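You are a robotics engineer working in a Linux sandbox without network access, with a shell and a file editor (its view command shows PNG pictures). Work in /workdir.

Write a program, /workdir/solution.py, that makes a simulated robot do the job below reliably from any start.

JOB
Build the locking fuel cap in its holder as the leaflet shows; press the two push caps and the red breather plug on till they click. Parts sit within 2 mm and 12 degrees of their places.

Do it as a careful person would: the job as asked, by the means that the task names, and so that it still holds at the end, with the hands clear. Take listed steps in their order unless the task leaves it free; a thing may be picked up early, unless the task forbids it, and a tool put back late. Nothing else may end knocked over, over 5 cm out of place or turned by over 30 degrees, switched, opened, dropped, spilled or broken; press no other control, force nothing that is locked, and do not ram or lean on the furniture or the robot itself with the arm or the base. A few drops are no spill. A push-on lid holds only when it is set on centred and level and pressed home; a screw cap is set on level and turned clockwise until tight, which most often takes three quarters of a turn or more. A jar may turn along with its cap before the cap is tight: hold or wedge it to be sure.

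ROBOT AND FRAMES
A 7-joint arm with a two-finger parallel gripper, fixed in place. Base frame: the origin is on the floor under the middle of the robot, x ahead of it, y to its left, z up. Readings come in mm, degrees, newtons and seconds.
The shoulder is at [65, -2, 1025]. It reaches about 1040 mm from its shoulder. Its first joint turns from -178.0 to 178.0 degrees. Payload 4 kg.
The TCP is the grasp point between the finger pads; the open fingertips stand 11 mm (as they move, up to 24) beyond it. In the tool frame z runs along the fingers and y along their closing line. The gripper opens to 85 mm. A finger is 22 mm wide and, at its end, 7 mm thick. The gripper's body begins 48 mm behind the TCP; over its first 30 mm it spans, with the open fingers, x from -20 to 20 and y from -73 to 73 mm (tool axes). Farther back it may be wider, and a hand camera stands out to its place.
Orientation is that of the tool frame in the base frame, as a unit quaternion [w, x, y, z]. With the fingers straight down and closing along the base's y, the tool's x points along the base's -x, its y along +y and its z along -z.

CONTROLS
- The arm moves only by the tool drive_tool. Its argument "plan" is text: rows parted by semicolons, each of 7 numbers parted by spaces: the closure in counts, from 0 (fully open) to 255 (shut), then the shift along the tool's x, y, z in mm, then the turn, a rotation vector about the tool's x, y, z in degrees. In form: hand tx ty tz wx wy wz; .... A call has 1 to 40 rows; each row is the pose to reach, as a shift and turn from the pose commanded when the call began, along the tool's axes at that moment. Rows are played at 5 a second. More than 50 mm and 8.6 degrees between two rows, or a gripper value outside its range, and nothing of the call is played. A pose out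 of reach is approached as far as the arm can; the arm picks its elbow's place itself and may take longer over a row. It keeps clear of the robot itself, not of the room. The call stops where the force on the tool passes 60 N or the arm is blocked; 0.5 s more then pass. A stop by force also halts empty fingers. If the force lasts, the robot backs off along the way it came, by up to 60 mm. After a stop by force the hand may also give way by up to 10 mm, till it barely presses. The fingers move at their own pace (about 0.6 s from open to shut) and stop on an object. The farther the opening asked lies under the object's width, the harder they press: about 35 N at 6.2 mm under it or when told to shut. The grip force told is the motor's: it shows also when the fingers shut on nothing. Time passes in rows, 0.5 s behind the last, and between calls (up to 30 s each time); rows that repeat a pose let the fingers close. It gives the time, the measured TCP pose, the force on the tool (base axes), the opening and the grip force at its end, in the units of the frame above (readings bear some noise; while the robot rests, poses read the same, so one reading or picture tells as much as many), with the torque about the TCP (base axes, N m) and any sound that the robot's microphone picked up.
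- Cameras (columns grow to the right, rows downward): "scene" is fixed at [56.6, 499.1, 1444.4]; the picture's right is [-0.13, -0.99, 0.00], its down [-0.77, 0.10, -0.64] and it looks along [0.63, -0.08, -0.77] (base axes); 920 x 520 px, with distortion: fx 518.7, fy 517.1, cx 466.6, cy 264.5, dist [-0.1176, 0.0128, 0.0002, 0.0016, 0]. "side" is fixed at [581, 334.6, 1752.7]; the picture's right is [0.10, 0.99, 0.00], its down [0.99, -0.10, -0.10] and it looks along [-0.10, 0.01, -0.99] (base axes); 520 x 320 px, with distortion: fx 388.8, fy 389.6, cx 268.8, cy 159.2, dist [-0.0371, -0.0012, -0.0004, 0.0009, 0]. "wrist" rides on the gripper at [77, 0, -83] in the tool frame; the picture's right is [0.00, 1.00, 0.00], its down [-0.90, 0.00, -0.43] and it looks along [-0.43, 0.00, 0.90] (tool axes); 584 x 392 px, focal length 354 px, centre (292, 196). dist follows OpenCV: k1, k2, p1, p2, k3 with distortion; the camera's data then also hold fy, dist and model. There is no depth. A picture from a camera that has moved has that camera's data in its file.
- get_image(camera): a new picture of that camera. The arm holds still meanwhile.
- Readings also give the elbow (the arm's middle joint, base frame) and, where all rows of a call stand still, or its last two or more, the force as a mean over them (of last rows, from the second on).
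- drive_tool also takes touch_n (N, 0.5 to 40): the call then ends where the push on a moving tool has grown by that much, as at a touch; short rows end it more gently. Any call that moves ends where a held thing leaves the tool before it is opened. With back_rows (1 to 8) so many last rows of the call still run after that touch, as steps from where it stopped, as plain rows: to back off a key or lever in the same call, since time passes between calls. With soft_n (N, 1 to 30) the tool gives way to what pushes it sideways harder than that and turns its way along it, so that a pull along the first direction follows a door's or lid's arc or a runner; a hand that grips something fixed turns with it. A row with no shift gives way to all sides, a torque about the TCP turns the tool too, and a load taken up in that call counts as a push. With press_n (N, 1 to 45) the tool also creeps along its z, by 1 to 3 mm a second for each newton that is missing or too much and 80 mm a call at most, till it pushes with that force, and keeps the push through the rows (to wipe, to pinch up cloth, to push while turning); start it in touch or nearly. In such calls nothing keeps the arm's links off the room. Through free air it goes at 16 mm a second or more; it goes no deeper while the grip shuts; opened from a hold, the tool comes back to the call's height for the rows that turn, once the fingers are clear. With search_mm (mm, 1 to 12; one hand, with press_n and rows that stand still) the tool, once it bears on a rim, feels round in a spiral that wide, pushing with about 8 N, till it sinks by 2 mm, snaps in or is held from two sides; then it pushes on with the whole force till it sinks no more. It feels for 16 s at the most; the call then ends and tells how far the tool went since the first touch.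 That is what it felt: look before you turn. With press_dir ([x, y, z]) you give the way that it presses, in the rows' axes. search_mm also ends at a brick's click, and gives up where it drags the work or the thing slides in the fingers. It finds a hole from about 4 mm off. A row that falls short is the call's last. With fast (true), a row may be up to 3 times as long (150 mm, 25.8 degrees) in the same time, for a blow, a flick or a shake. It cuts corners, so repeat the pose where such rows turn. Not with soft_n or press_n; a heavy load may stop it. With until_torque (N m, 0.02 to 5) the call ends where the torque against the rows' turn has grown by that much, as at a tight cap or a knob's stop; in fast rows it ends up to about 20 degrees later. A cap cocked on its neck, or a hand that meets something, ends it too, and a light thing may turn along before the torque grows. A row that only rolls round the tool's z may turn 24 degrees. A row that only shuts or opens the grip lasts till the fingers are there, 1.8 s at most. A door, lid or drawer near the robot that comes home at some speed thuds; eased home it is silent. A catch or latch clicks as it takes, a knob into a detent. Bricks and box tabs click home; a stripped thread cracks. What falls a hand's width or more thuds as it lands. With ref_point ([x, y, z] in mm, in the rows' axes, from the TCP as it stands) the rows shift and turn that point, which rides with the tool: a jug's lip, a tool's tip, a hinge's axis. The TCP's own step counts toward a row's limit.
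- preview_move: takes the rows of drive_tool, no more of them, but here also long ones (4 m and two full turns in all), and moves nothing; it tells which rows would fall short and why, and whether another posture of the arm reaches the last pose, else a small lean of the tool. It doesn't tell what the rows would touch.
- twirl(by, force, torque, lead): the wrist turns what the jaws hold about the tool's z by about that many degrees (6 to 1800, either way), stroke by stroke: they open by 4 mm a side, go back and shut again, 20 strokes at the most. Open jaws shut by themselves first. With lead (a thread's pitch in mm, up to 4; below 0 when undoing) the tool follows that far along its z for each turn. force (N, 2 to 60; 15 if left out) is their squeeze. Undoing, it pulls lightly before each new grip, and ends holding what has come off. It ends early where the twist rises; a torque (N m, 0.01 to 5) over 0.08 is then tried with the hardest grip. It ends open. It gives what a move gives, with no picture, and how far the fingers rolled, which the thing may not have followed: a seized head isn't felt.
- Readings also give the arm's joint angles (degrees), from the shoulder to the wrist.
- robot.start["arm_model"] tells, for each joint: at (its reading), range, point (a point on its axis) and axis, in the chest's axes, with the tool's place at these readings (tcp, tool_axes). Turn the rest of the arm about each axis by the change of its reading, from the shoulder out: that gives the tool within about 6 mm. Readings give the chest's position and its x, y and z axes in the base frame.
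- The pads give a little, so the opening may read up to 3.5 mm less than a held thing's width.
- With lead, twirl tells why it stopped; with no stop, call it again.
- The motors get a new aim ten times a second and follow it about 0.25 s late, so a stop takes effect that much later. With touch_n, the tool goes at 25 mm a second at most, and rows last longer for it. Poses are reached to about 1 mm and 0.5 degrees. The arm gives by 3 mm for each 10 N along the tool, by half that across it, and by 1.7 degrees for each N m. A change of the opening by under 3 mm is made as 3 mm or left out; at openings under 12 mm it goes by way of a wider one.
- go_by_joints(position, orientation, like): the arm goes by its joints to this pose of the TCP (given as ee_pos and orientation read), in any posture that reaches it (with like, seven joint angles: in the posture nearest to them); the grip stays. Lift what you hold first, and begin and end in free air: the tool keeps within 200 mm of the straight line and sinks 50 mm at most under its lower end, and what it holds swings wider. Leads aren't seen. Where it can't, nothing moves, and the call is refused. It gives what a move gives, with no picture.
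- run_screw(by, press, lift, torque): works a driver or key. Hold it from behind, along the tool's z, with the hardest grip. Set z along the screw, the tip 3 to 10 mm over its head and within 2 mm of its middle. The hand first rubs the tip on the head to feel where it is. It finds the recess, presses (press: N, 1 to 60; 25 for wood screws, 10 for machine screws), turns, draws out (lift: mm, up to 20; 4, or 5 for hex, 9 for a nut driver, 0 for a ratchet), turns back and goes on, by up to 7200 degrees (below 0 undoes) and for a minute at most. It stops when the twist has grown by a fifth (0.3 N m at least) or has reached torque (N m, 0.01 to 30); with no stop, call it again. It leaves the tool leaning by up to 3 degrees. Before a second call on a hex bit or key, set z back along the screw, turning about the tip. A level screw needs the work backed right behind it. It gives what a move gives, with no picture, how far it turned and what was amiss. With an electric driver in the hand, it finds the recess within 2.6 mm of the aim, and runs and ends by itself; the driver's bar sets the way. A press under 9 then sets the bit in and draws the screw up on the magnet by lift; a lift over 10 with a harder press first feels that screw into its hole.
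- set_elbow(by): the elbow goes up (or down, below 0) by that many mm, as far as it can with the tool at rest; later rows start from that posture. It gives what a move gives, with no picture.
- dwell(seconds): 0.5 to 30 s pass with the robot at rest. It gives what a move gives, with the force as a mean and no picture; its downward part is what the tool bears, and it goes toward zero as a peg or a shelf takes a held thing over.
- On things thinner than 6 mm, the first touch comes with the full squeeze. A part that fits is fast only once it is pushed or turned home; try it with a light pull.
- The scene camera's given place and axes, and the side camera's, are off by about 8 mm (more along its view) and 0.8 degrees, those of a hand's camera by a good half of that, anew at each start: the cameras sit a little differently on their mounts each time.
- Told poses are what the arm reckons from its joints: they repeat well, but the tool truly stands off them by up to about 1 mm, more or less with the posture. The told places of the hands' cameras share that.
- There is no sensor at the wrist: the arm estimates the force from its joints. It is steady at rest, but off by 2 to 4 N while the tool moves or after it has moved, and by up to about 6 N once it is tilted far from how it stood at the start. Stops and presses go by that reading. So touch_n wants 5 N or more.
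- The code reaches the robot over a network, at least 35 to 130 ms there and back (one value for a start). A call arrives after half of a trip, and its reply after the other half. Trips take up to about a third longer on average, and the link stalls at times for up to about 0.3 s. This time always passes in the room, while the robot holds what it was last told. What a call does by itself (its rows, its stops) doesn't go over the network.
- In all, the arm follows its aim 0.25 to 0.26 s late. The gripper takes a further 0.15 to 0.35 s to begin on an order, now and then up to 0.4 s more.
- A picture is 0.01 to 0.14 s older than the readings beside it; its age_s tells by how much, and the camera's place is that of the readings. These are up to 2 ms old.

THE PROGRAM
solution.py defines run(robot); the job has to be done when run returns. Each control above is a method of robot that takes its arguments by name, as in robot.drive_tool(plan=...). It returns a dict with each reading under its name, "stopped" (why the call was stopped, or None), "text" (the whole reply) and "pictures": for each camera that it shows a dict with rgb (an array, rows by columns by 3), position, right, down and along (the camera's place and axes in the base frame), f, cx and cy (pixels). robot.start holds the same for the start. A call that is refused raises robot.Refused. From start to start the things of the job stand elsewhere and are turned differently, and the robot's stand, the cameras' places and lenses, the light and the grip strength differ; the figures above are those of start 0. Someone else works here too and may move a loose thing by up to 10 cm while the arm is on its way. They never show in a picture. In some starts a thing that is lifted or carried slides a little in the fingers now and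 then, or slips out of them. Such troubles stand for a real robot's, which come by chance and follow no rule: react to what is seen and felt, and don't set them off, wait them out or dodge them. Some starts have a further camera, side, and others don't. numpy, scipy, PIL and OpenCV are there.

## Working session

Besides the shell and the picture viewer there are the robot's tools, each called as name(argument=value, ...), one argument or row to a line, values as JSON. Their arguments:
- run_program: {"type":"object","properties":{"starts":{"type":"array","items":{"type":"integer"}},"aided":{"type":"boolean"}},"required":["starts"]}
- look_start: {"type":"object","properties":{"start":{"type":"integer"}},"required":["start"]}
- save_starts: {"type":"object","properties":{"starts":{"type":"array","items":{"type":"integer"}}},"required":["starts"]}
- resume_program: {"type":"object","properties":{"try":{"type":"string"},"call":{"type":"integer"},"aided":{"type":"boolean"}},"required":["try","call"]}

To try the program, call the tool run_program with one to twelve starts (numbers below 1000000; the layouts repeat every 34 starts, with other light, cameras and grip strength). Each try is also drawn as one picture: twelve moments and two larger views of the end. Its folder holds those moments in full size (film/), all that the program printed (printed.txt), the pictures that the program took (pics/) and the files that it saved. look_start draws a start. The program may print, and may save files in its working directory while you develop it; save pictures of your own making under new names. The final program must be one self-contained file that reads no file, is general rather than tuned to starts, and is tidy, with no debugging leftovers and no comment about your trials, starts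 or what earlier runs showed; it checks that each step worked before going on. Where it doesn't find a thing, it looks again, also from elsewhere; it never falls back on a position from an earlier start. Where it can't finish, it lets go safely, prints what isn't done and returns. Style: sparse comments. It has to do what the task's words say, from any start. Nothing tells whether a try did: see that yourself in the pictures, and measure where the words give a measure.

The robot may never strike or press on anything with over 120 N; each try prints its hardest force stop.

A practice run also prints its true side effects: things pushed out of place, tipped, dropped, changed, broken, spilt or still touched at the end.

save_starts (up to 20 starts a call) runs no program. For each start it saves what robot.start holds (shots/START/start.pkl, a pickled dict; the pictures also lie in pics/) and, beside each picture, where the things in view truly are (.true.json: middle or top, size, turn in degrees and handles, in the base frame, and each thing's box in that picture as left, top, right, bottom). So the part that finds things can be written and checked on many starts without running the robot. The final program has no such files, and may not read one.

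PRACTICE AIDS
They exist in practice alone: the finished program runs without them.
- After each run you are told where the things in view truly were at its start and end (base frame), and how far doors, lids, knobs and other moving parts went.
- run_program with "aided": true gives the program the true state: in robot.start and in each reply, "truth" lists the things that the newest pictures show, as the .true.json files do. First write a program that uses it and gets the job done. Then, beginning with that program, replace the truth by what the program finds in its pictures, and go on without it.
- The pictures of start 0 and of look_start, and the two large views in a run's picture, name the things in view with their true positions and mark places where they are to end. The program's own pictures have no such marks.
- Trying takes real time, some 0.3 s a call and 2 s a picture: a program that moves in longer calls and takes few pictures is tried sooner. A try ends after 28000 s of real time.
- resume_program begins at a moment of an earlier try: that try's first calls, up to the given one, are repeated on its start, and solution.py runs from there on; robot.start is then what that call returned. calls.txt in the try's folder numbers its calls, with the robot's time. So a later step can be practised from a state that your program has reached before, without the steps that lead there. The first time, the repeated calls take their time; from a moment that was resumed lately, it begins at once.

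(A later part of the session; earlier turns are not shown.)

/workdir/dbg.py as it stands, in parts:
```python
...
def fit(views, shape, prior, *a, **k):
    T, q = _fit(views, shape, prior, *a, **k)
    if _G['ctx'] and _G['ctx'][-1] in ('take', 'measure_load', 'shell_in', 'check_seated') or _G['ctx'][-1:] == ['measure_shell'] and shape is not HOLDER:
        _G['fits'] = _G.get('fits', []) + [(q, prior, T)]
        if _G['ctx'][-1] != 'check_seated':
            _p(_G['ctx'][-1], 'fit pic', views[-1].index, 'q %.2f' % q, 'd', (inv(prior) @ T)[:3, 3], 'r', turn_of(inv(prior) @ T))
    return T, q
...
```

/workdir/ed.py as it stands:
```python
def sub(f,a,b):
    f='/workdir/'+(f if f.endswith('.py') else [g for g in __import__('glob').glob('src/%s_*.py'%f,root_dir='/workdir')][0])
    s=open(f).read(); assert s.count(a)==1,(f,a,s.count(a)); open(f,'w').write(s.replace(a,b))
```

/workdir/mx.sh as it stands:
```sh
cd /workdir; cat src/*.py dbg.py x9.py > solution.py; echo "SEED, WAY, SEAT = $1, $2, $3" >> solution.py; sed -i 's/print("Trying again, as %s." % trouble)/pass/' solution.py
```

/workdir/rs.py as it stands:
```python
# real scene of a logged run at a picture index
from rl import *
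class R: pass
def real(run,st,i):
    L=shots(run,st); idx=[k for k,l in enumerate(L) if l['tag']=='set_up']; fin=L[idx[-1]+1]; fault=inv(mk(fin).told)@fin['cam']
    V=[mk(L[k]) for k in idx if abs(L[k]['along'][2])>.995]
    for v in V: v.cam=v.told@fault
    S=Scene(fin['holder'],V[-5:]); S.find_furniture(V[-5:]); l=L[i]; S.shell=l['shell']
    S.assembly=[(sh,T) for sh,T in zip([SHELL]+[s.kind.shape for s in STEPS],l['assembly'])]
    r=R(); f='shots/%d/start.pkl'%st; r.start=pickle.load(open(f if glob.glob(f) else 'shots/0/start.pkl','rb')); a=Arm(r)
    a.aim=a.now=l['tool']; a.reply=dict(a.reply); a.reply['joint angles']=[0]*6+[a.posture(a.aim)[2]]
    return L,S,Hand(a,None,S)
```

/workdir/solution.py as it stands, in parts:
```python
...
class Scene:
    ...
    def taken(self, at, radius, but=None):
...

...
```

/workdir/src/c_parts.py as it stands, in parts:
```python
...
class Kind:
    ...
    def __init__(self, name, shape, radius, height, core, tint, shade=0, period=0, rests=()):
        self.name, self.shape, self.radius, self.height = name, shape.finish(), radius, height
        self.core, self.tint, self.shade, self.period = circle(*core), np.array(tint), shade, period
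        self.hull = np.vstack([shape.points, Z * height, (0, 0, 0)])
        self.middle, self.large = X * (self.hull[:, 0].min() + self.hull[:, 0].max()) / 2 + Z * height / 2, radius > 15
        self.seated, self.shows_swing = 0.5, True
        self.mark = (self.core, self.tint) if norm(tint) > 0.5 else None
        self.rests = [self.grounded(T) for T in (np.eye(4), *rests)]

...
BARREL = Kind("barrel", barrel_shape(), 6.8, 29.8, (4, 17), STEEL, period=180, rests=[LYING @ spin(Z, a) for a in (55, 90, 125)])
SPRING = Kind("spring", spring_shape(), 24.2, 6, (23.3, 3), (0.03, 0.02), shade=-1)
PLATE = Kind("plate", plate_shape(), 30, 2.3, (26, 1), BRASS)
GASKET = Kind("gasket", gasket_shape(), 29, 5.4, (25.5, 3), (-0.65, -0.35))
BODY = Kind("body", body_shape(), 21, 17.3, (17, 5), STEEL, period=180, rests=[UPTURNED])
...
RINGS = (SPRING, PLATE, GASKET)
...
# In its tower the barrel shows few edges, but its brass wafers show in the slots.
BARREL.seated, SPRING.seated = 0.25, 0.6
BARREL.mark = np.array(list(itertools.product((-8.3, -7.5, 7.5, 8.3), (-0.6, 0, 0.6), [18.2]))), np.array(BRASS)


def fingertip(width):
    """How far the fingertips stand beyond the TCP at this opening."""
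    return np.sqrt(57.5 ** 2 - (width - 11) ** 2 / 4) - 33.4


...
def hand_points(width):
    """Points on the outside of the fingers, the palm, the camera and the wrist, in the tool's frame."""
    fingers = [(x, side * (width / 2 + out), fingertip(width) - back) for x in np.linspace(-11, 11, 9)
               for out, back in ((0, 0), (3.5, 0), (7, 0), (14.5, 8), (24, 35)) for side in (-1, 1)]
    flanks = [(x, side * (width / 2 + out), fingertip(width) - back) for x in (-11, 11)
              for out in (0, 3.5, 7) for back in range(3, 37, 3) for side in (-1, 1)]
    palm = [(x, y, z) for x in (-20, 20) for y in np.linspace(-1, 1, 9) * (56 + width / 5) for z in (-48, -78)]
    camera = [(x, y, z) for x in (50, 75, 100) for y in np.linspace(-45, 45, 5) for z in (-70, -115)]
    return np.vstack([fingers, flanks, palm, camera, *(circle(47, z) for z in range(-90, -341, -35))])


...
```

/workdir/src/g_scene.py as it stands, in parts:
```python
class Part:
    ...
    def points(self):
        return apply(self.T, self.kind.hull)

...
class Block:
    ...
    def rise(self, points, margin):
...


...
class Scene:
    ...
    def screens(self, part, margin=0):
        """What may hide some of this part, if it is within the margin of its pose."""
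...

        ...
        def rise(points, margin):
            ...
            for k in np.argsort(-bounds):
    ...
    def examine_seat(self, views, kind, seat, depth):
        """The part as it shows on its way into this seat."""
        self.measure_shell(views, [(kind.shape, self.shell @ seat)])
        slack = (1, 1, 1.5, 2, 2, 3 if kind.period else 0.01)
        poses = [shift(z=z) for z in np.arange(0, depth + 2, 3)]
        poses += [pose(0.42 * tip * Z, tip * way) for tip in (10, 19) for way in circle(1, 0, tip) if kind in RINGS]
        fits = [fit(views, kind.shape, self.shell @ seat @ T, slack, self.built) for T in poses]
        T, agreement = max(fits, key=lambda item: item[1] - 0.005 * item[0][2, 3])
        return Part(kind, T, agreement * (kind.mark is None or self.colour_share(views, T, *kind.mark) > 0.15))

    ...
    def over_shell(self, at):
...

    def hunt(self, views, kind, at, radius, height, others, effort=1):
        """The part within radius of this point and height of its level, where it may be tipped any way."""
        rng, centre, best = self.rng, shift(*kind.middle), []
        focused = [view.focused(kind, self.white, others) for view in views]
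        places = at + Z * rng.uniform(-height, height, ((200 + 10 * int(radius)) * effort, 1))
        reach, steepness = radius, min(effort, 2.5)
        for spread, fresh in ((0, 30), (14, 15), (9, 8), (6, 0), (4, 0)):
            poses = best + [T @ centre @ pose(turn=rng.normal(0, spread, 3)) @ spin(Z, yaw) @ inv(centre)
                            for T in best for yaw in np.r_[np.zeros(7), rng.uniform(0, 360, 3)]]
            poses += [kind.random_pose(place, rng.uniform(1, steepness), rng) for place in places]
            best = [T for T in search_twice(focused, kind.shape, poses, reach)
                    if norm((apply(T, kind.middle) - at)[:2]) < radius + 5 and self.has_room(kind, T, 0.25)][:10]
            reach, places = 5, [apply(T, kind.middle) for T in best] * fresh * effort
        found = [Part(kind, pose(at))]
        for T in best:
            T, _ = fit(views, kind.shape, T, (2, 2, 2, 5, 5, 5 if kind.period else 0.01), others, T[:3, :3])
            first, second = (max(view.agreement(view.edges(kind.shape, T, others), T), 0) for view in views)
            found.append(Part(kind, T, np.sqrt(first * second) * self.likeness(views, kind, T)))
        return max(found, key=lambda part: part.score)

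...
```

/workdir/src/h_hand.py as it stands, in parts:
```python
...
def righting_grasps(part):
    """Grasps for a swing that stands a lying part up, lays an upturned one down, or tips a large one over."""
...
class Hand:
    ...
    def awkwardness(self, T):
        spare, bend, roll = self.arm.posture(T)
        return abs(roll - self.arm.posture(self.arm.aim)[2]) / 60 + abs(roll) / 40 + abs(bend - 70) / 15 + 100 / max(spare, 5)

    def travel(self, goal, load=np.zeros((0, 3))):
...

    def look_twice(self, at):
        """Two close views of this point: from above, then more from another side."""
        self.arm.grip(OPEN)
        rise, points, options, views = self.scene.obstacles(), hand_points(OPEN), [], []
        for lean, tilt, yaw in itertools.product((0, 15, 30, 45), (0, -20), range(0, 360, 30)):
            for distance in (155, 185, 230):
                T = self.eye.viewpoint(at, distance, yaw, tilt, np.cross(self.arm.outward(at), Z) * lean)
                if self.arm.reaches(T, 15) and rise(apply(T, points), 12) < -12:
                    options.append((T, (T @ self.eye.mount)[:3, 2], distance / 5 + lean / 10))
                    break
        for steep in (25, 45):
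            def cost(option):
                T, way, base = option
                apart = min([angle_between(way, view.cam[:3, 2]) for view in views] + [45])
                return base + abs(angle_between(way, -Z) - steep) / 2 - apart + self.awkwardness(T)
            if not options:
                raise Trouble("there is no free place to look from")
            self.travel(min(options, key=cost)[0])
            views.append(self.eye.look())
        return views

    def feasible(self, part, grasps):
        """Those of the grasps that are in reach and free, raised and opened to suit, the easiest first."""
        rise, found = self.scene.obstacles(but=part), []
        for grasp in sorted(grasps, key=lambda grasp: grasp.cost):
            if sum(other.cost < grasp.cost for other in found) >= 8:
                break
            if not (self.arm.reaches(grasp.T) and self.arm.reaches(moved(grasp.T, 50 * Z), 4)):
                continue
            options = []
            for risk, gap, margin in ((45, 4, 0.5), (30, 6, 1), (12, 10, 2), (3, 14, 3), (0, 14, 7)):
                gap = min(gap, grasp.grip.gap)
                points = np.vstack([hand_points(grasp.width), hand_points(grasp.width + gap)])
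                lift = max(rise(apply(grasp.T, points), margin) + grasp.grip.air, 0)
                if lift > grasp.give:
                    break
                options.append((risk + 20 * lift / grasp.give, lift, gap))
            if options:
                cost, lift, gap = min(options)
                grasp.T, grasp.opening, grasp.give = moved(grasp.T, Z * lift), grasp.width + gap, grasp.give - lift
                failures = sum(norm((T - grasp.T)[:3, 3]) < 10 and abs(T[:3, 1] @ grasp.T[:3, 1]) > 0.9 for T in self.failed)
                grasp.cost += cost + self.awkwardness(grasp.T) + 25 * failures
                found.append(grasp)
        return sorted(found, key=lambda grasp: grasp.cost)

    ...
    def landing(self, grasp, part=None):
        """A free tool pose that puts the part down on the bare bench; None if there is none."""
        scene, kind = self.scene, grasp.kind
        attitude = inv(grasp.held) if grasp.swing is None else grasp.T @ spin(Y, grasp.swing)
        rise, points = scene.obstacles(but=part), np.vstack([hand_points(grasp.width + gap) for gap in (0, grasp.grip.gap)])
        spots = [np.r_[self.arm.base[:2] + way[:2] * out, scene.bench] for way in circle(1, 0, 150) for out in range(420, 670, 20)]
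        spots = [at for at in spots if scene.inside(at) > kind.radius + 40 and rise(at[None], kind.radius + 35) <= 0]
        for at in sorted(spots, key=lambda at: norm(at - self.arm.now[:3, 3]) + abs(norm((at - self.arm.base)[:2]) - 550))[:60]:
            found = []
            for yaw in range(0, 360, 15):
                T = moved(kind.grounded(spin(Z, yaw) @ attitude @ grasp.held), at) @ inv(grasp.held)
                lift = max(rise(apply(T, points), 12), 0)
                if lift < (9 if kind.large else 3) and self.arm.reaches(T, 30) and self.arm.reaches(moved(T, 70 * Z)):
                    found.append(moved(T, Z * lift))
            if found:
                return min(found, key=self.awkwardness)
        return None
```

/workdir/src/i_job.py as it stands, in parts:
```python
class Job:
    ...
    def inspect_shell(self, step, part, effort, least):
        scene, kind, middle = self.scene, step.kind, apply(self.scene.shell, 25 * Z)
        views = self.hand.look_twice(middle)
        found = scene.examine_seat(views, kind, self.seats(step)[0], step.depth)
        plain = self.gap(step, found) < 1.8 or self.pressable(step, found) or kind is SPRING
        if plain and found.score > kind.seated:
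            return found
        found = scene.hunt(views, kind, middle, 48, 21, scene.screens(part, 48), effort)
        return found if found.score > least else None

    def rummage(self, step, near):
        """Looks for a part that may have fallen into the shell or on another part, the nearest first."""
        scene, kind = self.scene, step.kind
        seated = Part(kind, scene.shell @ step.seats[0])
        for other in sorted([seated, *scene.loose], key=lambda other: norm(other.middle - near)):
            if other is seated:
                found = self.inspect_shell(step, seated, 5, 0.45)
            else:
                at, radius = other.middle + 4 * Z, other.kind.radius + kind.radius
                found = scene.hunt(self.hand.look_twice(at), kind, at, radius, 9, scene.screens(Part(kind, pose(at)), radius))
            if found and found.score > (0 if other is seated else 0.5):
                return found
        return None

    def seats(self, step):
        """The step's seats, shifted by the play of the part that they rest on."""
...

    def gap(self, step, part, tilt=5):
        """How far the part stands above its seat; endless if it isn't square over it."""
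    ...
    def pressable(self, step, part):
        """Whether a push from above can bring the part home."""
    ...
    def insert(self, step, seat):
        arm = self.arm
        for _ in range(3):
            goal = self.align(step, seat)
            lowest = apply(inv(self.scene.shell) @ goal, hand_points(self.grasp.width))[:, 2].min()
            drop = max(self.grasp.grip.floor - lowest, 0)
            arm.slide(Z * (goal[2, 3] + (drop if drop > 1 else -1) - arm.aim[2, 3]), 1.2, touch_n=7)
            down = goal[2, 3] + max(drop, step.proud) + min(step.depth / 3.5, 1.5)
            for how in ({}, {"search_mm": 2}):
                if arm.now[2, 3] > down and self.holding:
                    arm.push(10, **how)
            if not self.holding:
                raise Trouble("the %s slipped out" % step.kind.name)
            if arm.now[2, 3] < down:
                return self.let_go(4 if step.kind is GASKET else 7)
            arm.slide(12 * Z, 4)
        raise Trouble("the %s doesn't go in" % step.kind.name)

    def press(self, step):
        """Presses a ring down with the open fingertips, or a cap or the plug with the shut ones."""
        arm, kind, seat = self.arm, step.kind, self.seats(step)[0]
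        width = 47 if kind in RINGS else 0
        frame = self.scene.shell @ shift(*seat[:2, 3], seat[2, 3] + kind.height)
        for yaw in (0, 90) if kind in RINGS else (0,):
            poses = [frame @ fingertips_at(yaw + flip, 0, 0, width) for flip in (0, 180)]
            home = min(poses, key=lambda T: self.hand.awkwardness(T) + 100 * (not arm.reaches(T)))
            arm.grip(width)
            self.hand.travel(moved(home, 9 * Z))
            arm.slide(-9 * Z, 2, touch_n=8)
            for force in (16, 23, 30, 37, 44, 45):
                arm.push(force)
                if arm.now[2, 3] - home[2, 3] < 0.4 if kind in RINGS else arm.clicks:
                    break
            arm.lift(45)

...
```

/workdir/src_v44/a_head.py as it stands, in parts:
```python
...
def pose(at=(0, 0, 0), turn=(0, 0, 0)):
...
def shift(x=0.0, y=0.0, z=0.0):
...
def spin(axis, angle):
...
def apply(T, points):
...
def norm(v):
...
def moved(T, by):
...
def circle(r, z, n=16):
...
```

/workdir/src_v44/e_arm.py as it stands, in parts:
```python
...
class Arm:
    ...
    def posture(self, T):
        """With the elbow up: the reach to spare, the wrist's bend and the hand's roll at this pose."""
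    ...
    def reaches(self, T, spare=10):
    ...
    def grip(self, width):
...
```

View /workdir/pics/a.png

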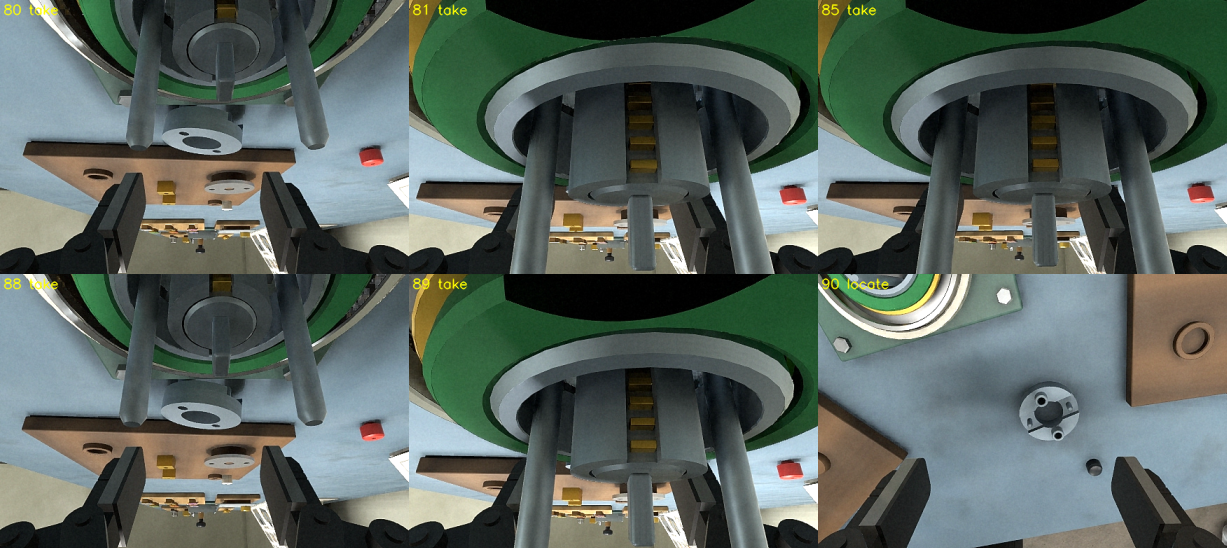

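```bash
cd /workdir && export OMP_NUM_THREADS=1 OPENBLAS_NUM_THREADS=1; python - <<'E'
from ed import sub
sub('c','for z in (-70, -115)]','for z in (-70, -92, -115)]')
sub('c','''BARREL.seated, SPRING.seated = 0.25, 0.6
''','''BARREL.seated, SPRING.seated, PLATE.seated, GASKET.seated = 0.25, 0.62, 0.78, 0.7
''')
sub('c','self.seated, self.shows_swing = 0.5, True','self.seated, self.shows_swing, self.traps = 0.55, True, []')
sub('c','''

def fingertip(width):''','''# Poses in the shell's frame where a fallen part catches: in the trough, on the inner wall, against the posts.
BARREL.traps = [spin(Z, a) @ pose((28, 14, 15.5), 90 * X) @ spin(Z, b) for a in range(0, 360, 10) for b in (0, 60, 120)]
BARREL.traps += [T @ pose(28 * Z, 180 * X) for T in BARREL.traps]
SPRING.traps = [pose(13 * Z, 19 * way) for way in circle(1, 0, 18)]
BODY.traps = [spin(Z, a) @ pose((6, 0, 37), 68 * Y) @ spin(Z, b) for a in (0, 180) for b in range(0, 180, 8)]


def fingertip(width):''')
sub('g','''        poses = [shift(z=z) for z in np.arange(0, depth + 2, 3)]
        poses += [pose(0.42 * tip * Z, tip * way) for tip in (10, 19) for way in circle(1, 0, tip) if kind in RINGS]
        fits = [fit(views, kind.shape, self.shell @ seat @ T, slack, self.built) for T in poses]
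''','''        poses = [seat @ shift(z=z) for z in np.arange(0, depth + 2, 3)] + kind.traps * (kind is SPRING)
        fits = [fit(views, kind.shape, self.shell @ T, slack, self.built) for T in poses]
''')
sub('g','''            best = [T for T in search_twice''','''            poses += [self.shell @ T for T in kind.traps if spread > 10 and self.over_shell(at)]
            best = [T for T in search_twice''')
sub('h','''        return abs(roll - self.arm.posture(self.arm.aim)[2]) / 60 + abs(roll) / 40 + abs(bend - 70) / 15 + 100 / max(spare, 5)
''','''        turn = abs(roll - self.arm.posture(self.arm.aim)[2])
        return turn / 60 + abs(roll) / 40 + abs(bend - 70) / 15 + 100 / max(spare, 5) + 100 * (not self.arm.reaches(T))
''')
sub('i','key=lambda T: self.hand.awkwardness(T) + 100 * (not arm.reaches(T)))','key=self.hand.awkwardness)')
sub('h','''    def look_twice(self, at):
        """Two close views of this point: from above, then more from another side."""''','''    def look_twice(self, at, whim=0):
        """Two close views of this point: from above, then more from another side. With whim, from other places."""''')
sub('h','distance / 5 + lean / 10))','distance / 5 + lean / 10 + whim * self.scene.rng.random()))')
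sub('h','''                lift = max(rise(apply(grasp.T, points), margin) + grasp.grip.air, 0)
''','''                margins = np.where(points[:, 2] < -40, 15, margin)
                lift = max(rise(apply(grasp.T, points), margins) + grasp.grip.air, 0)
''')
sub('h','''                lift = max(rise(apply(T, points), 12), 0)
''','''                lift = max(rise(apply(T, points), 15), 0)
''')
sub('h','''                    found.append(moved(T, Z * lift))
            if found:
                return min(found, key=self.awkwardness)
''','''                    sequels = righting_grasps(Part(kind, T @ grasp.held)) if grasp.swing == 0 else ()
                    cost = self.awkwardness(T) + min((self.awkwardness(sequel.T) for sequel in sequels), default=0)
                    found.append((cost, moved(T, Z * lift)))
            if found:
                return min(found, key=lambda item: item[0])[1]
''')
sub('i','''        views = self.hand.look_twice(middle)
        found = scene.examine_seat(views, kind, self.seats(step)[0], step.depth)
        plain = self.gap(step, found) < 1.8 or self.pressable(step, found) or kind is SPRING
        if plain and found.score > kind.seated:
            return found
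        found = scene.hunt(views, kind, middle, 48, 21, scene.screens(part, 48), effort)
        return found if found.score > least else None
''','''        views = self.hand.look_twice(middle, 20 * (effort > 1))
        seated = scene.examine_seat(views, kind, self.seats(step)[0], step.depth)
        plain = self.gap(step, seated) < 1.8 or self.pressable(step, seated) or kind is SPRING
        if plain and seated.score > kind.seated:
            return seated
        found = scene.hunt(views, kind, middle, 48, 21, scene.screens(part, 48), effort)
        if plain and seated.score > max(found.score, 0.55):
            return seated
        return found if found.score > least else None
''')
sub('i','''                found = self.inspect_shell(step, seated, 5, 0.45)
            else:
                at, radius = other.middle + 4 * Z, other.kind.radius + kind.radius
                found = scene.hunt(self.hand.look_twice(at), kind, at, radius, 9, scene.screens(Part(kind, pose(at)), radius))
            if found and found.score > (0 if other is seated else 0.5):
                return found
''','''                found = self.inspect_shell(step, seated, 4, 0.45)
            else:
                at, radius = other.middle + 4 * Z, other.kind.radius + kind.radius
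                found = scene.hunt(self.hand.look_twice(at), kind, at, radius, 9, scene.screens(Part(kind, pose(at)), radius))
                found = found if found.score > 0.5 and norm((found.middle - at)[:2]) > 8 else None
            if found:
                return found
''')
sub('i','''            if arm.now[2, 3] < down:
                return''','''            if arm.now[2, 3] < down and norm((arm.now - goal)[:2, 3]) < 4:
                return''')
E
grep -h "tool went since" runs/04[1-5]*/log.txt | sed 's/.*first touch: //' | cut -c1-22 | tr '\n' ' '; timeout 500 python hu.py 45:29:23 45:29:36 45:29:79 44:30:18 45:29:140 45:29:149 43:16:57 43:16:66 43:29:23 45:30:75
```

```text
[-1.6, 1.0, -9.3]', 's [-0.6, 1.3, -8.1]', 's [-1.3, -1.6, -4.5]'] [-0.9, -1.8, -4.8]'] [-0.4, -0.9, -4.5]'] [-0.3, -3.3, -8.2]', ' [-2.0, -0.9, -20.7]',  [-2.8, 1.4, -8.2]', 's [0.0, -0.5, -0.7]'] [-0.6, -0.2, -19.8]',  [-0.7, -0.2, -0.7]'] [0.2, 0.0, -1.7]'] [-1.2, -0.2, -0.2]'] [-1.2, 0.3, -23.3]', ' [-0.6, -1.8, -26.3]',  [3.0, -7.4, -9.7]'] [-1.2, -1.3, -4.3]'] 45:29:23 barrel 0.50 nov 0.38 lk 1.00 d [ 1.4 -0.  -1. ] tilt 91/91 at [-29.  -2.  16.] 11s
45:29:36 barrel 0.52 nov 0.44 lk 1.00 d [ 1.   0.1 -1. ] tilt 92/91 at [-29.  -2.  16.] 11s
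45:29:79 barrel 0.54 nov 0.45 lk 1.00 d [ 1.1  0.2 -1. ] tilt 91/91 at [-29.  -2.  16.] 11s
44:30:18 barrel 0.63 nov 0.53 lk 1.00 d [-0.9 -0.  -0.2] tilt 82/82 at [-27.  11.  15.] 11s
45:29:140 body 0.67 nov 0.59 lk 0.99 d [ 1.3  0.2 -0.9] tilt 68/68 at [-12.   3.  39.] 15s
45:29:149 body 0.65 nov 0.57 lk 1.00 d [ 1.5  0.3 -0.7] tilt 68/68 at [-12.   3.  39.] 15s
43:16:57 body 0.60 nov 0.56 lk 1.00 d [-0.5  0.3 -0.3] tilt 68/68 at [-14.   4.  40.] 15s
43:16:66 body 0.60 nov 0.55 lk 1.00 d [-0.4  0.3 -0.3] tilt 68/68 at [-14.   4.  40.] 15s
43:29:23 barrel 0.28 nov 0.37 lk 1.00 d [-38.7  46.3 -18.2] tilt 122/90 at [-84.   6.  -2.] 10s
45:30:75 body 0.24 nov 0.39 lk 0.49 d [ 37.5 -73.2 -56.6] tilt 149/172 at [82. -4.  1.] 15s
```

```bash
cd /workdir && export OMP_NUM_THREADS=1 OPENBLAS_NUM_THREADS=1; python - <<'E'
from ed import sub
sub('i','norm((arm.now - goal)[:2, 3]) < 4','norm((arm.now - goal)[:2, 3]) < 5')
sub('i','self.inspect_shell(step, part, 1, 0.55)','self.inspect_shell(step, part, 1, 0.5)')
sub('i','''        return found if found.score > (0.62 if scene.taken(found.middle, -2, but=part) else 0.36) else None
''','''        return found if scene.credible(found, 0.36, but=part) else None
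''')
sub('i','''found = found if found.score > 0.5 and norm((found.middle - at)[:2]) > 8 else None''','''found = found if scene.credible(found, 0.5) else None''')
sub('g','''    def examine(self, views, part):''','''    def credible(self, found, least, but=None):
        """Whether a find shows well enough, and isn't a known part taken for another."""
        apart = all(norm((found.middle - part.middle)[:2]) > 8 for part in self.loose if part is not but)
        return apart and found.score > (0.5 if self.taken(found.middle, -2, but) else least)

    def examine(self, views, part):''')
sub('c','for a in (55, 90, 125)])','for a in (55, 90, 125, 0)])')
E
./mx.sh 5 .3 .35; tail -1 solution.py
```

```text
SEED, WAY, SEAT = 5, .3, .35
```

run_program(
  starts=[20,26,31,32,33,35],
  aided=true,
)

```text
start 20: the program ran to its end; ended at 1151 s after 568 calls; force stops 0; side effects: none; picture: runs/046_start20/film.png
truly, at the start (base frame, mm): fuel cap barrel middle [458.0, 324.0, 755.0], turned -20.0 degrees; seal spring middle [311.0, 473.0, 763.0], turned -41.0 degrees; seal plate middle [384.0, 410.0, 761.0], turned -41.0 degrees; rubber gasket middle [248.0, 400.0, 762.0], turned -41.0 degrees; latch body middle [471.0, 401.0, 749.0], turned 73.0 degrees; drive cam middle [562.0, 39.0, 757.0], turned -93.0 degrees; brass latch middle [642.0, 51.0, 757.0], turned -43.0 degrees; brass latch middle [678.0, 5.0, 757.0], turned -57.0 degrees; latch cover middle [666.0, 106.0, 761.0], turned -41.0 degrees; push cap middle [817.0, 107.0, 745.0], turned 60.0 degrees; push cap middle [493.0, 129.0, 745.0], turned 18.0 degrees; breather plug middle [740.0, 159.0, 746.0], turned -88.0 degrees; latch board middle [661.0, 30.0, 751.0], turned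 -51.0 degrees; fuel cap shell middle [522.0, 253.0, 771.0], turned -45.0 degrees
truly, at the end (base frame, mm): fuel cap barrel middle [522.0, 253.0, 768.0], turned 135.0 degrees; seal spring middle [522.0, 254.0, 756.0], turned -146.0 degrees; seal plate middle [522.0, 253.0, 760.0], turned -69.0 degrees; rubber gasket middle [523.0, 254.0, 764.0], turned -114.0 degrees; latch body middle [522.0, 253.0, 776.0], turned -45.0 degrees; drive cam middle [631.0, 285.0, 747.0], turned 91.0 degrees; brass latch middle [642.0, 48.0, 757.0], turned -43.0 degrees; brass latch middle [678.0, 2.0, 757.0], turned -57.0 degrees; latch cover middle [666.0, 103.0, 761.0], turned -41.0 degrees; push cap middle [817.0, 107.0, 745.0], turned 60.0 degrees; push cap middle [493.0, 129.0, 745.0], turned 18.0 degrees; breather plug middle [740.0, 159.0, 746.0], turned -88.0 degrees; ring board middle [316.0, 405.0, 751.0], turned -40.0 degrees
Stopped, as the cam wasn't found. Not fitted: cam, latch, latch, cover, cap, cap, plug.

start 26: the program ran to its end; ended at 1263 s after 711 calls; force stops 0; side effects: none; picture: runs/046_start26/film.png
truly, at the start (base frame, mm): fuel cap barrel middle [515.0, 66.0, 755.0], turned -176.0 degrees; seal spring middle [414.0, 494.0, 763.0], turned -55.0 degrees; seal plate middle [469.0, 415.0, 761.0], turned -55.0 degrees; rubber gasket middle [336.0, 438.0, 762.0], turned -55.0 degrees; latch body middle [465.0, 104.0, 749.0], turned 84.0 degrees; drive cam middle [423.0, 243.0, 745.0], turned -136.0 degrees; brass latch middle [639.0, 105.0, 757.0], turned -37.0 degrees; brass latch middle [680.0, 64.0, 757.0], turned -51.0 degrees; latch cover middle [658.0, 163.0, 761.0], turned -35.0 degrees; push cap middle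 [642.0, 252.0, 745.0], turned 32.0 degrees; push cap middle [562.0, 64.0, 757.0], turned 38.0 degrees; breather plug middle [704.0, 83.0, 758.0], turned 95.0 degrees; ring board middle [402.0, 427.0, 751.0], turned -55.0 degrees; fuel cap shell middle [522.0, 253.0, 771.0], turned -45.0 degrees
truly, at the end (base frame, mm): fuel cap barrel middle [522.0, 253.0, 768.0], turned 135.0 degrees; seal spring middle [523.0, 254.0, 756.0], turned -167.0 degrees; seal plate middle [522.0, 254.0, 760.0], turned -85.0 degrees; rubber gasket middle [523.0, 254.0, 764.0], turned -66.0 degrees; latch body middle [522.0, 253.0, 776.0], turned 136.0 degrees; drive cam middle [522.0, 253.0, 779.0], turned 136.0 degrees; brass latch middle [510.0, 266.0, 779.0], turned 136.0 degrees; brass latch middle [534.0, 241.0, 779.0], turned -44.0 degrees; latch cover middle [522.0, 253.0, 786.0], turned 136.0 degrees; push cap middle [512.0, 243.0, 792.0], turned 52.0 degrees; push cap middle [532.0, 264.0, 792.0], turned 68.0 degrees; breather plug middle [522.0, 253.0, 790.0], turned 133.0 degrees; fuel cap shell middle [522.0, 253.0, 771.0], turned -44.0 degrees; latch board middle [660.0, 87.0, 751.0], turned -45.0 degrees; ring board middle [402.0, 427.0, 751.0], turned -55.0 degrees; leaflet middle [803.0, 403.0, 873.0], turned -44.0 degrees
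The fuel cap is built.

start 31: the program ran to its end; ended at 1306 s after 737 calls; force stops 0; side effects: none; picture: runs/046_start31/film.png
truly, at the start (base frame, mm): fuel cap barrel middle [487.0, 129.0, 755.0], turned 8.0 degrees; seal spring middle [262.0, 692.0, 763.0], turned -49.0 degrees; seal plate middle [325.0, 620.0, 761.0], turned -49.0 degrees; rubber gasket middle [189.0, 629.0, 762.0], turned -49.0 degrees; latch body middle [359.0, 496.0, 749.0], turned 156.0 degrees; drive cam middle [702.0, 200.0, 745.0], turned -179.0 degrees; brass latch middle [509.0, 317.0, 757.0], turned -40.0 degrees; brass latch middle [547.0, 273.0, 757.0], turned -54.0 degrees; latch cover middle [531.0, 373.0, 761.0], turned -38.0 degrees; push cap middle [681.0, 252.0, 745.0], turned -95.0 degrees; push cap middle [335.0, 287.0, 745.0], turned -167.0 degrees; breather plug middle [476.0, 491.0, 746.0], turned -48.0 degrees; latch board middle [529.0, 297.0, 751.0], turned -48.0 degrees; fuel cap shell middle [416.0, 430.0, 771.0], turned -45.0 degrees
truly, at the end (base frame, mm): fuel cap barrel middle [416.0, 430.0, 768.0], turned -47.0 degrees; seal spring middle [416.0, 431.0, 756.0], turned -60.0 degrees; seal plate middle [416.0, 431.0, 760.0], turned -65.0 degrees; rubber gasket middle [416.0, 431.0, 764.0], turned -95.0 degrees; latch body middle [416.0, 430.0, 776.0], turned 133.0 degrees; drive cam middle [416.0, 430.0, 779.0], turned 133.0 degrees; brass latch middle [428.0, 418.0, 779.0], turned -46.0 degrees; brass latch middle [404.0, 443.0, 779.0], turned 134.0 degrees; latch cover middle [416.0, 431.0, 786.0], turned -46.0 degrees; push cap middle [405.0, 420.0, 792.0], turned -20.0 degrees; push cap middle [427.0, 440.0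, 792.0], turned 20.0 degrees; breather plug middle [416.0, 431.0, 790.0], turned -48.0 degrees; fuel cap shell middle [416.0, 430.0, 771.0], turned -46.0 degrees; latch board middle [529.0, 297.0, 751.0], turned -48.0 degrees; leaflet middle [523.0, 677.0, 873.0], turned -45.0 degrees; ring board middle [257.0, 625.0, 751.0], turned -49.0 degrees
The fuel cap is built.

start 32: the program ran to its end; ended at 1165 s after 701 calls; force stops 0; side effects: none; picture: runs/046_start32/film.png
truly, at the start (base frame, mm): fuel cap barrel middle [707.0, -4.0, 755.0], turned 127.0 degrees; seal spring middle [462.0, 563.0, 763.0], turned -51.0 degrees; seal plate middle [523.0, 489.0, 761.0], turned -51.0 degrees; rubber gasket middle [388.0, 503.0, 762.0], turned -51.0 degrees; latch body middle [480.0, 401.0, 761.0], turned -70.0 degrees; drive cam middle [464.0, 288.0, 745.0], turned -153.0 degrees; brass latch middle [706.0, 215.0, 757.0], turned -40.0 degrees; brass latch middle [745.0, 172.0, 757.0], turned -54.0 degrees; latch cover middle [727.0, 271.0, 761.0], turned -38.0 degrees; push cap middle [814.0, 2.0, 745.0], turned -144.0 degrees; push cap middle [679.0, 356.0, 745.0], turned -86.0 degrees; breather plug middle [660.0, 229.0, 758.0], turned -95.0 degrees; fuel cap shell middle [593.0, 324.0, 771.0], turned -45.0 degrees; latch board middle [726.0, 196.0, 751.0], turned -48.0 degrees; ring board middle [455.0, 496.0, 751.0], turned -51.0 degrees
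truly, at the end (base frame, mm): fuel cap barrel middle [593.0, 324.0, 768.0], turned 136.0 degrees; seal spring middle [593.0, 324.0, 756.0], turned -142.0 degrees; seal plate middle [593.0, 324.0, 760.0], turned -66.0 degrees; rubber gasket middle [593.0, 324.0, 764.0], turned -66.0 degrees; latch body middle [593.0, 324.0, 776.0], turned 135.0 degrees; brass latch middle [581.0, 336.0, 779.0], turned 135.0 degrees; brass latch middle [605.0, 312.0, 779.0], turned -45.0 degrees; latch cover middle [593.0, 324.0, 786.0], turned -45.0 degrees; push cap middle [583.0, 314.0, 792.0], turned 178.0 degrees; push cap middle [603.0, 334.0, 792.0], turned -140.0 degrees; breather plug middle [593.0, 324.0, 790.0], turned 92.0 degrees; fuel cap shell middle [593.0, 324.0, 771.0], turned -45.0 degrees; latch board middle [726.0, 196.0, 751.0], turned -48.0 degrees; ring board middle [455.0, 496.0, 751.0], turned -51.0 degrees; leaflet middle [854.0, 407.0, 873.0], turned -51.0 degrees
The fuel cap is built.

start 33: the program ran to its end; ended at 1176 s after 475 calls; force stops 0; side effects: none; picture: runs/046_start33/film.png
truly, at the start (base frame, mm): fuel cap barrel middle [686.0, -51.0, 755.0], turned 19.0 degrees; seal spring middle [412.0, 460.0, 763.0], turned -57.0 degrees; seal plate middle [464.0, 380.0, 761.0], turned -57.0 degrees; rubber gasket middle [332.0, 408.0, 762.0], turned -57.0 degrees; latch body middle [545.0, 343.0, 749.0], turned -97.0 degrees; drive cam middle [826.0, 4.0, 745.0], turned 167.0 degrees; brass latch middle [714.0, 119.0, 757.0], turned -35.0 degrees; brass latch middle [757.0, 79.0, 757.0], turned -49.0 degrees; latch cover middle [731.0, 177.0, 761.0], turned -33.0 degrees; push cap middle [556.0, 171.0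, 745.0], turned -131.0 degrees; push cap middle [686.0, 226.0, 745.0], turned -154.0 degrees; breather plug middle [562.0, 63.0, 746.0], turned 167.0 degrees; latch board middle [736.0, 101.0, 751.0], turned -43.0 degrees; fuel cap shell middle [593.0, 253.0, 771.0], turned -45.0 degrees
truly, at the end (base frame, mm): fuel cap barrel middle [479.0, 205.0, 760.0], turned -105.0 degrees; seal spring middle [478.0, 205.0, 748.0], turned 112.0 degrees; seal plate middle [464.0, 380.0, 761.0], turned -57.0 degrees; rubber gasket middle [332.0, 408.0, 762.0], turned -57.0 degrees; latch body middle [545.0, 343.0, 749.0], turned -97.0 degrees; drive cam middle [826.0, 4.0, 745.0], turned 167.0 degrees; brass latch middle [714.0, 119.0, 757.0], turned -35.0 degrees; brass latch middle [757.0, 79.0, 757.0], turned -49.0 degrees; latch cover middle [731.0, 177.0, 761.0], turned -33.0 degrees; push cap middle [556.0, 171.0, 745.0], turned -131.0 degrees; push cap middle [686.0, 226.0, 745.0], turned -154.0 degrees; breather plug middle [562.0, 63.0, 746.0], turned 167.0 degrees
Stopped, as the spring wasn't found. Not fitted: spring, plate, gasket, body, cam, latch, latch, cover, cap, cap, plug.

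start 35: the program ran to its end; ended at 1103 s after 411 calls; force stops 0; side effects: none; picture: runs/046_start35/film.png
truly, at the start (base frame, mm): fuel cap barrel middle [614.0, 470.0, 755.0], turned 45.0 degrees; seal spring middle [309.0, 576.0, 763.0], turned -65.0 degrees; seal plate middle [349.0, 489.0, 761.0], turned -65.0 degrees; rubber gasket middle [222.0, 536.0, 762.0], turned -65.0 degrees; latch body middle [426.0, 322.0, 749.0], turned -76.0 degrees; drive cam middle [492.0, 504.0, 745.0], turned 15.0 degrees; brass latch middle [632.0, 198.0, 757.0], turned -64.0 degrees; brass latch middle [650.0, 143.0, 757.0], turned -78.0 degrees; latch cover middle [675.0, 240.0, 761.0], turned -62.0 degrees; push cap middle [364.0, 304.0, 745.0], turned -98.0 degrees; push cap middle [670.0, 379.0, 745.0], turned 169.0 degrees; breather plug middle [630.0, 101.0, 758.0], turned 92.0 degrees; ring board middle [286.0, 513.0, 751.0], turned -65.0 degrees
truly, at the end (base frame, mm): fuel cap barrel middle [522.0, 395.0, 768.0], turned -45.0 degrees; seal spring middle [451.0, 457.0, 743.0], turned -87.0 degrees; seal plate middle [349.0, 489.0, 761.0], turned -65.0 degrees; rubber gasket middle [222.0, 536.0, 762.0], turned -65.0 degrees; latch body middle [426.0, 322.0, 749.0], turned -76.0 degrees; drive cam middle [492.0, 504.0, 745.0], turned 15.0 degrees; brass latch middle [632.0, 198.0, 757.0], turned -64.0 degrees; brass latch middle [650.0, 143.0, 757.0], turned -78.0 degrees; latch cover middle [675.0, 240.0, 761.0], turned -62.0 degrees; push cap middle [364.0, 304.0, 745.0], turned -98.0 degrees; push cap middle [670.0, 379.0, 745.0], turned 169.0 degrees; breather plug middle [630.0, 101.0, 758.0], turned 92.0 degrees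; ring board middle [286.0, 513.0, 751.0], turned -65.0 degrees
Stopped, as the spring wasn't found. Not fitted: spring, plate, gasket, body, cam, latch, latch, cover, cap, cap, plug.
```

```bash
cd /workdir; sed -i "s/    s=re.sub(r'\\\\|\\\\w+(?=\\\\||\$)','',''.join(out))/&; s=re.sub(r'DROP <rt slipped out pic (\\\\d+) @\\\\d+>',r'DROP\\\\1',s); s=re.sub(r' seat\\\\(0\\\\.[01]\\\\d [^)]*\\\\)','',s)/" sm.py; python sm.py 46
```

```text
046_start20 1151s z739.29 n12|barrel DROP <rt slipped out pic 17 @44> seat(0.00 -0.1 -0.1 0.6 p19) hu(0.30 d60 t74/90) SRCH0 ex(0.39 d1 t90/90) RELOC [left @68] <didn't come up pic 25 @68> ex(0.41 d2 t90/90) RELOC <fingers met something beside pic 28 @79> ex(0.41 d1 t90/90) RELOC <fingers met something beside pic 31 @91> ex(0.43 d2 t90/90) RELOC|spring ex(0.77 d4 t4/0) DROP <rt slipped out pic 50 @159> seat(0.70 -0.3 0.5 8.2 p52)|plate DROP <rt slipped out pic 66 @210>|gasket DROP <rt slipped out pic 73 @232> seat(0.00 -0.2 0.5 -0.2 p75) hu(0.64 d1 t24/24)|body DROP <rt slipped out pic 91 @299>|cam DROP <rt slipped out pic 107 @349> seat(0.21 0.6 0.1 -0.2 p109) hu(0.41 d220 t43/90) SRCH0 ex(0.38 d1 t90/90) RELOC ex(0.37 d1 t90/90) RELOC ex(0.38 d2 t90/90) RELOC <isn't where it was pic 123 @410> ex(0.37 d2 t90/90) RELOC <isn't where it was pic 127 @423> ex(0.29 d1 t90/90) SRCH0 ex(0.33 d1 t90/90) SRCH1 RUM seat(0.15 0.4 0.1 -0.7 p140) hu(0.20 d124 t94/90) hu(0.00 d124 t0/90) hu(0.38 d197 t120/90) hu(0.00 d155 t0/90) hu(0.00 d233 t0/90) hu(0.00 d187 t0/90) hu(0.00 d278 t0/90) SRCH2 SRCH3 SRCH4 RUM seat( => Stopped, as the cam wasn't found. Not fitted: cam, latch, latch, cover, cap, cap, plug.
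046_start26 1264s z739.73 n12|barrel DROP <rt slipped out pic 17 @44> seat(0.00 0.0 0.3 1.0 p19) hu(0.28 d141 t78/90) SRCH0 ex(0.44 d1 t90/90) RELOC [left @69] <rt slipped out pic 25 @69> ex(0.14 d10 t90/90) SRCH0 ex(0.45 d1 t90/90) RELOC|spring [left @146] <rt slipped out pic 48 @146> seat(0.40 -0.1 -0.1 -1.2 p50) hu(0.26 d70 t7/16) SRCH0 ex(0.82 d0 t18/16) DROP <rt slipped out pic 58 @175>|plate DROP <rt slipped out pic 66 @199> seat(0.47 -0.2 0.3 5.6 p68) hu(0.84 d0 t21/21) <grip on is wrong pic 70 @212> seat(0.44 -0.3 0.3 5.2 p72) hu(0.91 d0 t20/20)|gasket DROP <rt slipped out pic 85 @261> ex(0.00 d76 t0/6) SRCH0 ex(0.83 d0 t6/6)|cam DROP <rt slipped out pic 116 @367>|latch DROP <rt slipped out pic 124 @391> seat(0.00 -0.1 -0.3 0.4 p126) hu(0.06 d121 t96/180) SRCH0 ex(0.86 d0 t180/180) RELOC ex(0.89 d0 t180/180) RELOC [left @434] <didn't come up pic 136 @434> ex(0.89 d1 t180/180) RELOC [left @449] <rt slipped out pic 140 @449> ex(0.80 d1 t89/90) RELOC|latch DROP <rt slipped out pic 160 @518> seat(0.00 0.5 0.9 -0.7 p162) hu(0.04 d29 t91/0) SRCH0 ex(0.77 d0 t90/90) RELOC|cover DROP <rt slipped out p => OK
046_start31 1306s z739.4 n12|barrel DROP <rt slipped out pic 18 @46> ex(0.37 d13 t126/90) RELOC <isn't where it was pic 21 @55> ex(0.60 d1 t88/90) RELOC ex(0.53 d1 t90/90) RELOC sp|spring DROP <rt slipped out pic 44 @144>|plate DROP <rt slipped out pic 52 @168>|body [left @233] <didn't come up pic 70 @233>|latch DROP <rt slipped out pic 94 @310> seat(0.00 0.2 -0.1 2.9 p96) hu(0.51 d3 t139/28) RELOC sp|latch DROP <rt slipped out pic 113 @379> seat(0.00 -0.5 -1.1 6.8 p115) hu(0.02 d22 t122/0) SRCH0 ex(0.82 d1 t180/180) RELOC ex(0.76 d1 t90/90) RELOC|cover DROP <rt slipped out pic 140 @475>|cap DROP <rt slipped out pic 147 @497> seat(0.20 0.7 -0.2 -0.2 p149) hu(0.00 d136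 t83/180) SRCH0 ex(0.90 d1 t180/180) RELOC ex(0.86 d1 t90/89) RELOC|cap ex(0.00 d61 t0/0) SRCH0 DROP <rt slipped out pic 180 @614> seat(0.08 0.4 0.0 -0.1 p182) hu(0.84 d0 t155/155) RELOC ex(0.81 d1 t90/89) RELOC => OK
046_start32 1165s z740.19 n12|spring DROP <rt slipped out pic 28 @77> seat(0.65 0.3 -0.1 7.2 p30)|latch <isn't where it was pic 79 @251> ex(0.00 d43 t0/0) SRCH0 DROP <rt slipped out pic 88 @279> ex(0.00 d72 t0/0) SRCH0|cover DROP <rt slipped out pic 117 @368> seat(0.15 -0.2 -0.1 -0.1 p119) hu(0.11 d57 t14/19) SRCH0 ex(0.85 d0 t19/19)|cap DROP <rt slipped out pic 136 @426> seat(0.21 0.3 0.1 -1.1 p138) hu(0.81 d0 t179/180) RELOC ex(0.82 d0 t90/89) RELOC|cap RELOC DROP <rt slipped out pic 165 @541> seat(0.08 -0.6 -0.0 -0.8 p167) hu(0.48 d0 t104/107) SRCH0 SRCH1 RUM seat(0.26 0.1 -0.4 -0.7 p176) hu(0.71 d1 t103/107) RELOC ex(0.85 d0 t90/89) RELOC|plug DROP <rt slipped out pic 199 @659> seat(0.00 -0.6 0.3 2.4 p201) => OK
046_start33 1176s z740.14 n12|barrel DROP <rt slipped out pic 19 @48> seat(0.00 -0.1 -0.3 0.0 p21) hu(0.30 d15 t151/34) SRCH0 ex(0.33 d93 t137/34) SRCH1 ex(0.07 d240 t90/34) RUM seat(0.00 0.1 -0.3 2.6 p34) hu(0.50 d1 t36/34) RELOC|spring DROP <rt slipped out pic 51 @148> seat(0.82 0.6 -0.4 8.2 p53) seat(0.77 0.1 0.2 5.2 p60) <shell doesn't show as it should pic 64 @190> [left @193] ex(0.72 d1 t13/14) <fingers met something beside pic 67 @207> ex(0.64 d3 t9/0) <fingers met something beside pic 70 @219> <grip on is wrong pic 74 @234> ex(0.64 d4 t9/0) <fingers met something beside pic 77 @246> ex(0.00 d5 t0/0) SRCH0 ex(0.61 d3 t9/0) <fingers met something beside pic 84 @268> ex(0.64 d3 t9/0) <grip on is wrong pic 88 @283> ex(0.60 d3 t9/0) <fingers met something beside pic 91 @295> ex(0.00 d5 t0/0) SRCH0 SRCH1 RUM hu(0.01 d74 t16/0) seat(0.26 -0.2 0.0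 11.7 p104) hu(0.10 d104 t17/0) hu(0.06 d142 t30/0) hu(0.00 d147 t56/0) hu(0.00 d171 t11/0) hu(0.00 d199 t6/0) hu(0.01 d228 t62/0) hu(0.03 d208 t24/0) hu(0.29 d253 t2/0) hu(0.02 d282 t36/0) hu(0.01 d340 t24/0) SRCH2 SRCH3 SRCH4 RUM hu(0.01 d73 t19/0) seat(0.2 => Stopped, as the spring wasn't found. Not fitted: spring, plate, gasket, body, cam, latch, 
046_start35 1103s z739.86 n12|barrel RELOC DROP <rt slipped out pic 22 @65> seat(0.00 -0.1 0.1 0.5 p24) hu(0.30 d60 t149/90) SRCH0 ex(0.13 d118 t90/90) SRCH1 ex(0.04 d77 t90/90) RUM seat(0.00 -0.4 -0.1 0.8 p37) hu(0.23 d179 t144/90) hu(0.18 d114 t143/90) hu(0.00 d81 t0/90) hu(0.00 d290 t0/90) hu(0.22 d98 t27/90) hu(0.00 d106 t137/90) hu(0.12 d308 t134/90) hu(0.00 d252 t147/90) hu(0.00 d270 t0/90) hu(0.00 d164 t131/90) hu(0.00 d321 t98/90) hu(0.09 d182 t121/90) SRCH2 ex(0.44 d1 t90/90) RELOC|spring DROP <rt slipped out pic 82 @232> seat(0.45 -0.1 -0.4 -1.5 p84) hu(0.25 d76 t13/0) SRCH0 SRCH1 RUM seat(0.42 0.2 0.1 -0.6 p93) hu(0.35 d79 t20/0) hu(0.00 d46 t0/0) hu(0.11 d134 t12/0) hu(0.01 d242 t32/0) hu(0.00 d159 t42/0) hu(0.00 d100 t7/0) hu(0.10 d225 t8/0) hu(0.01 d264 t35/0) hu(0.00 d314 t0/0) hu(0.09 d376 t15/0) hu(0.00 d228 t11/0) SRCH2 SRCH3 SRCH4 RUM seat(0.50 -0.1 -0.0 -1.5 p130) hu(0.31 d68 t12/0) hu(0.00 d46 t0/0) hu(0.09 d133 t13/0) hu(0.01 d242 t35/0) hu(0.00 d163 t48/0) hu(0.01 d95 t15/0) hu(0.10 d225 t15/0) hu(0.01 d250 t64/0) hu(0.02 d320 t51/0) hu(0.08 d376 t9/0) hu(0.01 d227 t10/0) SRCH5 => Stopped, as the spring wasn't found. Not fitted: spring, plate, gasket, body, cam, latch, 
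```

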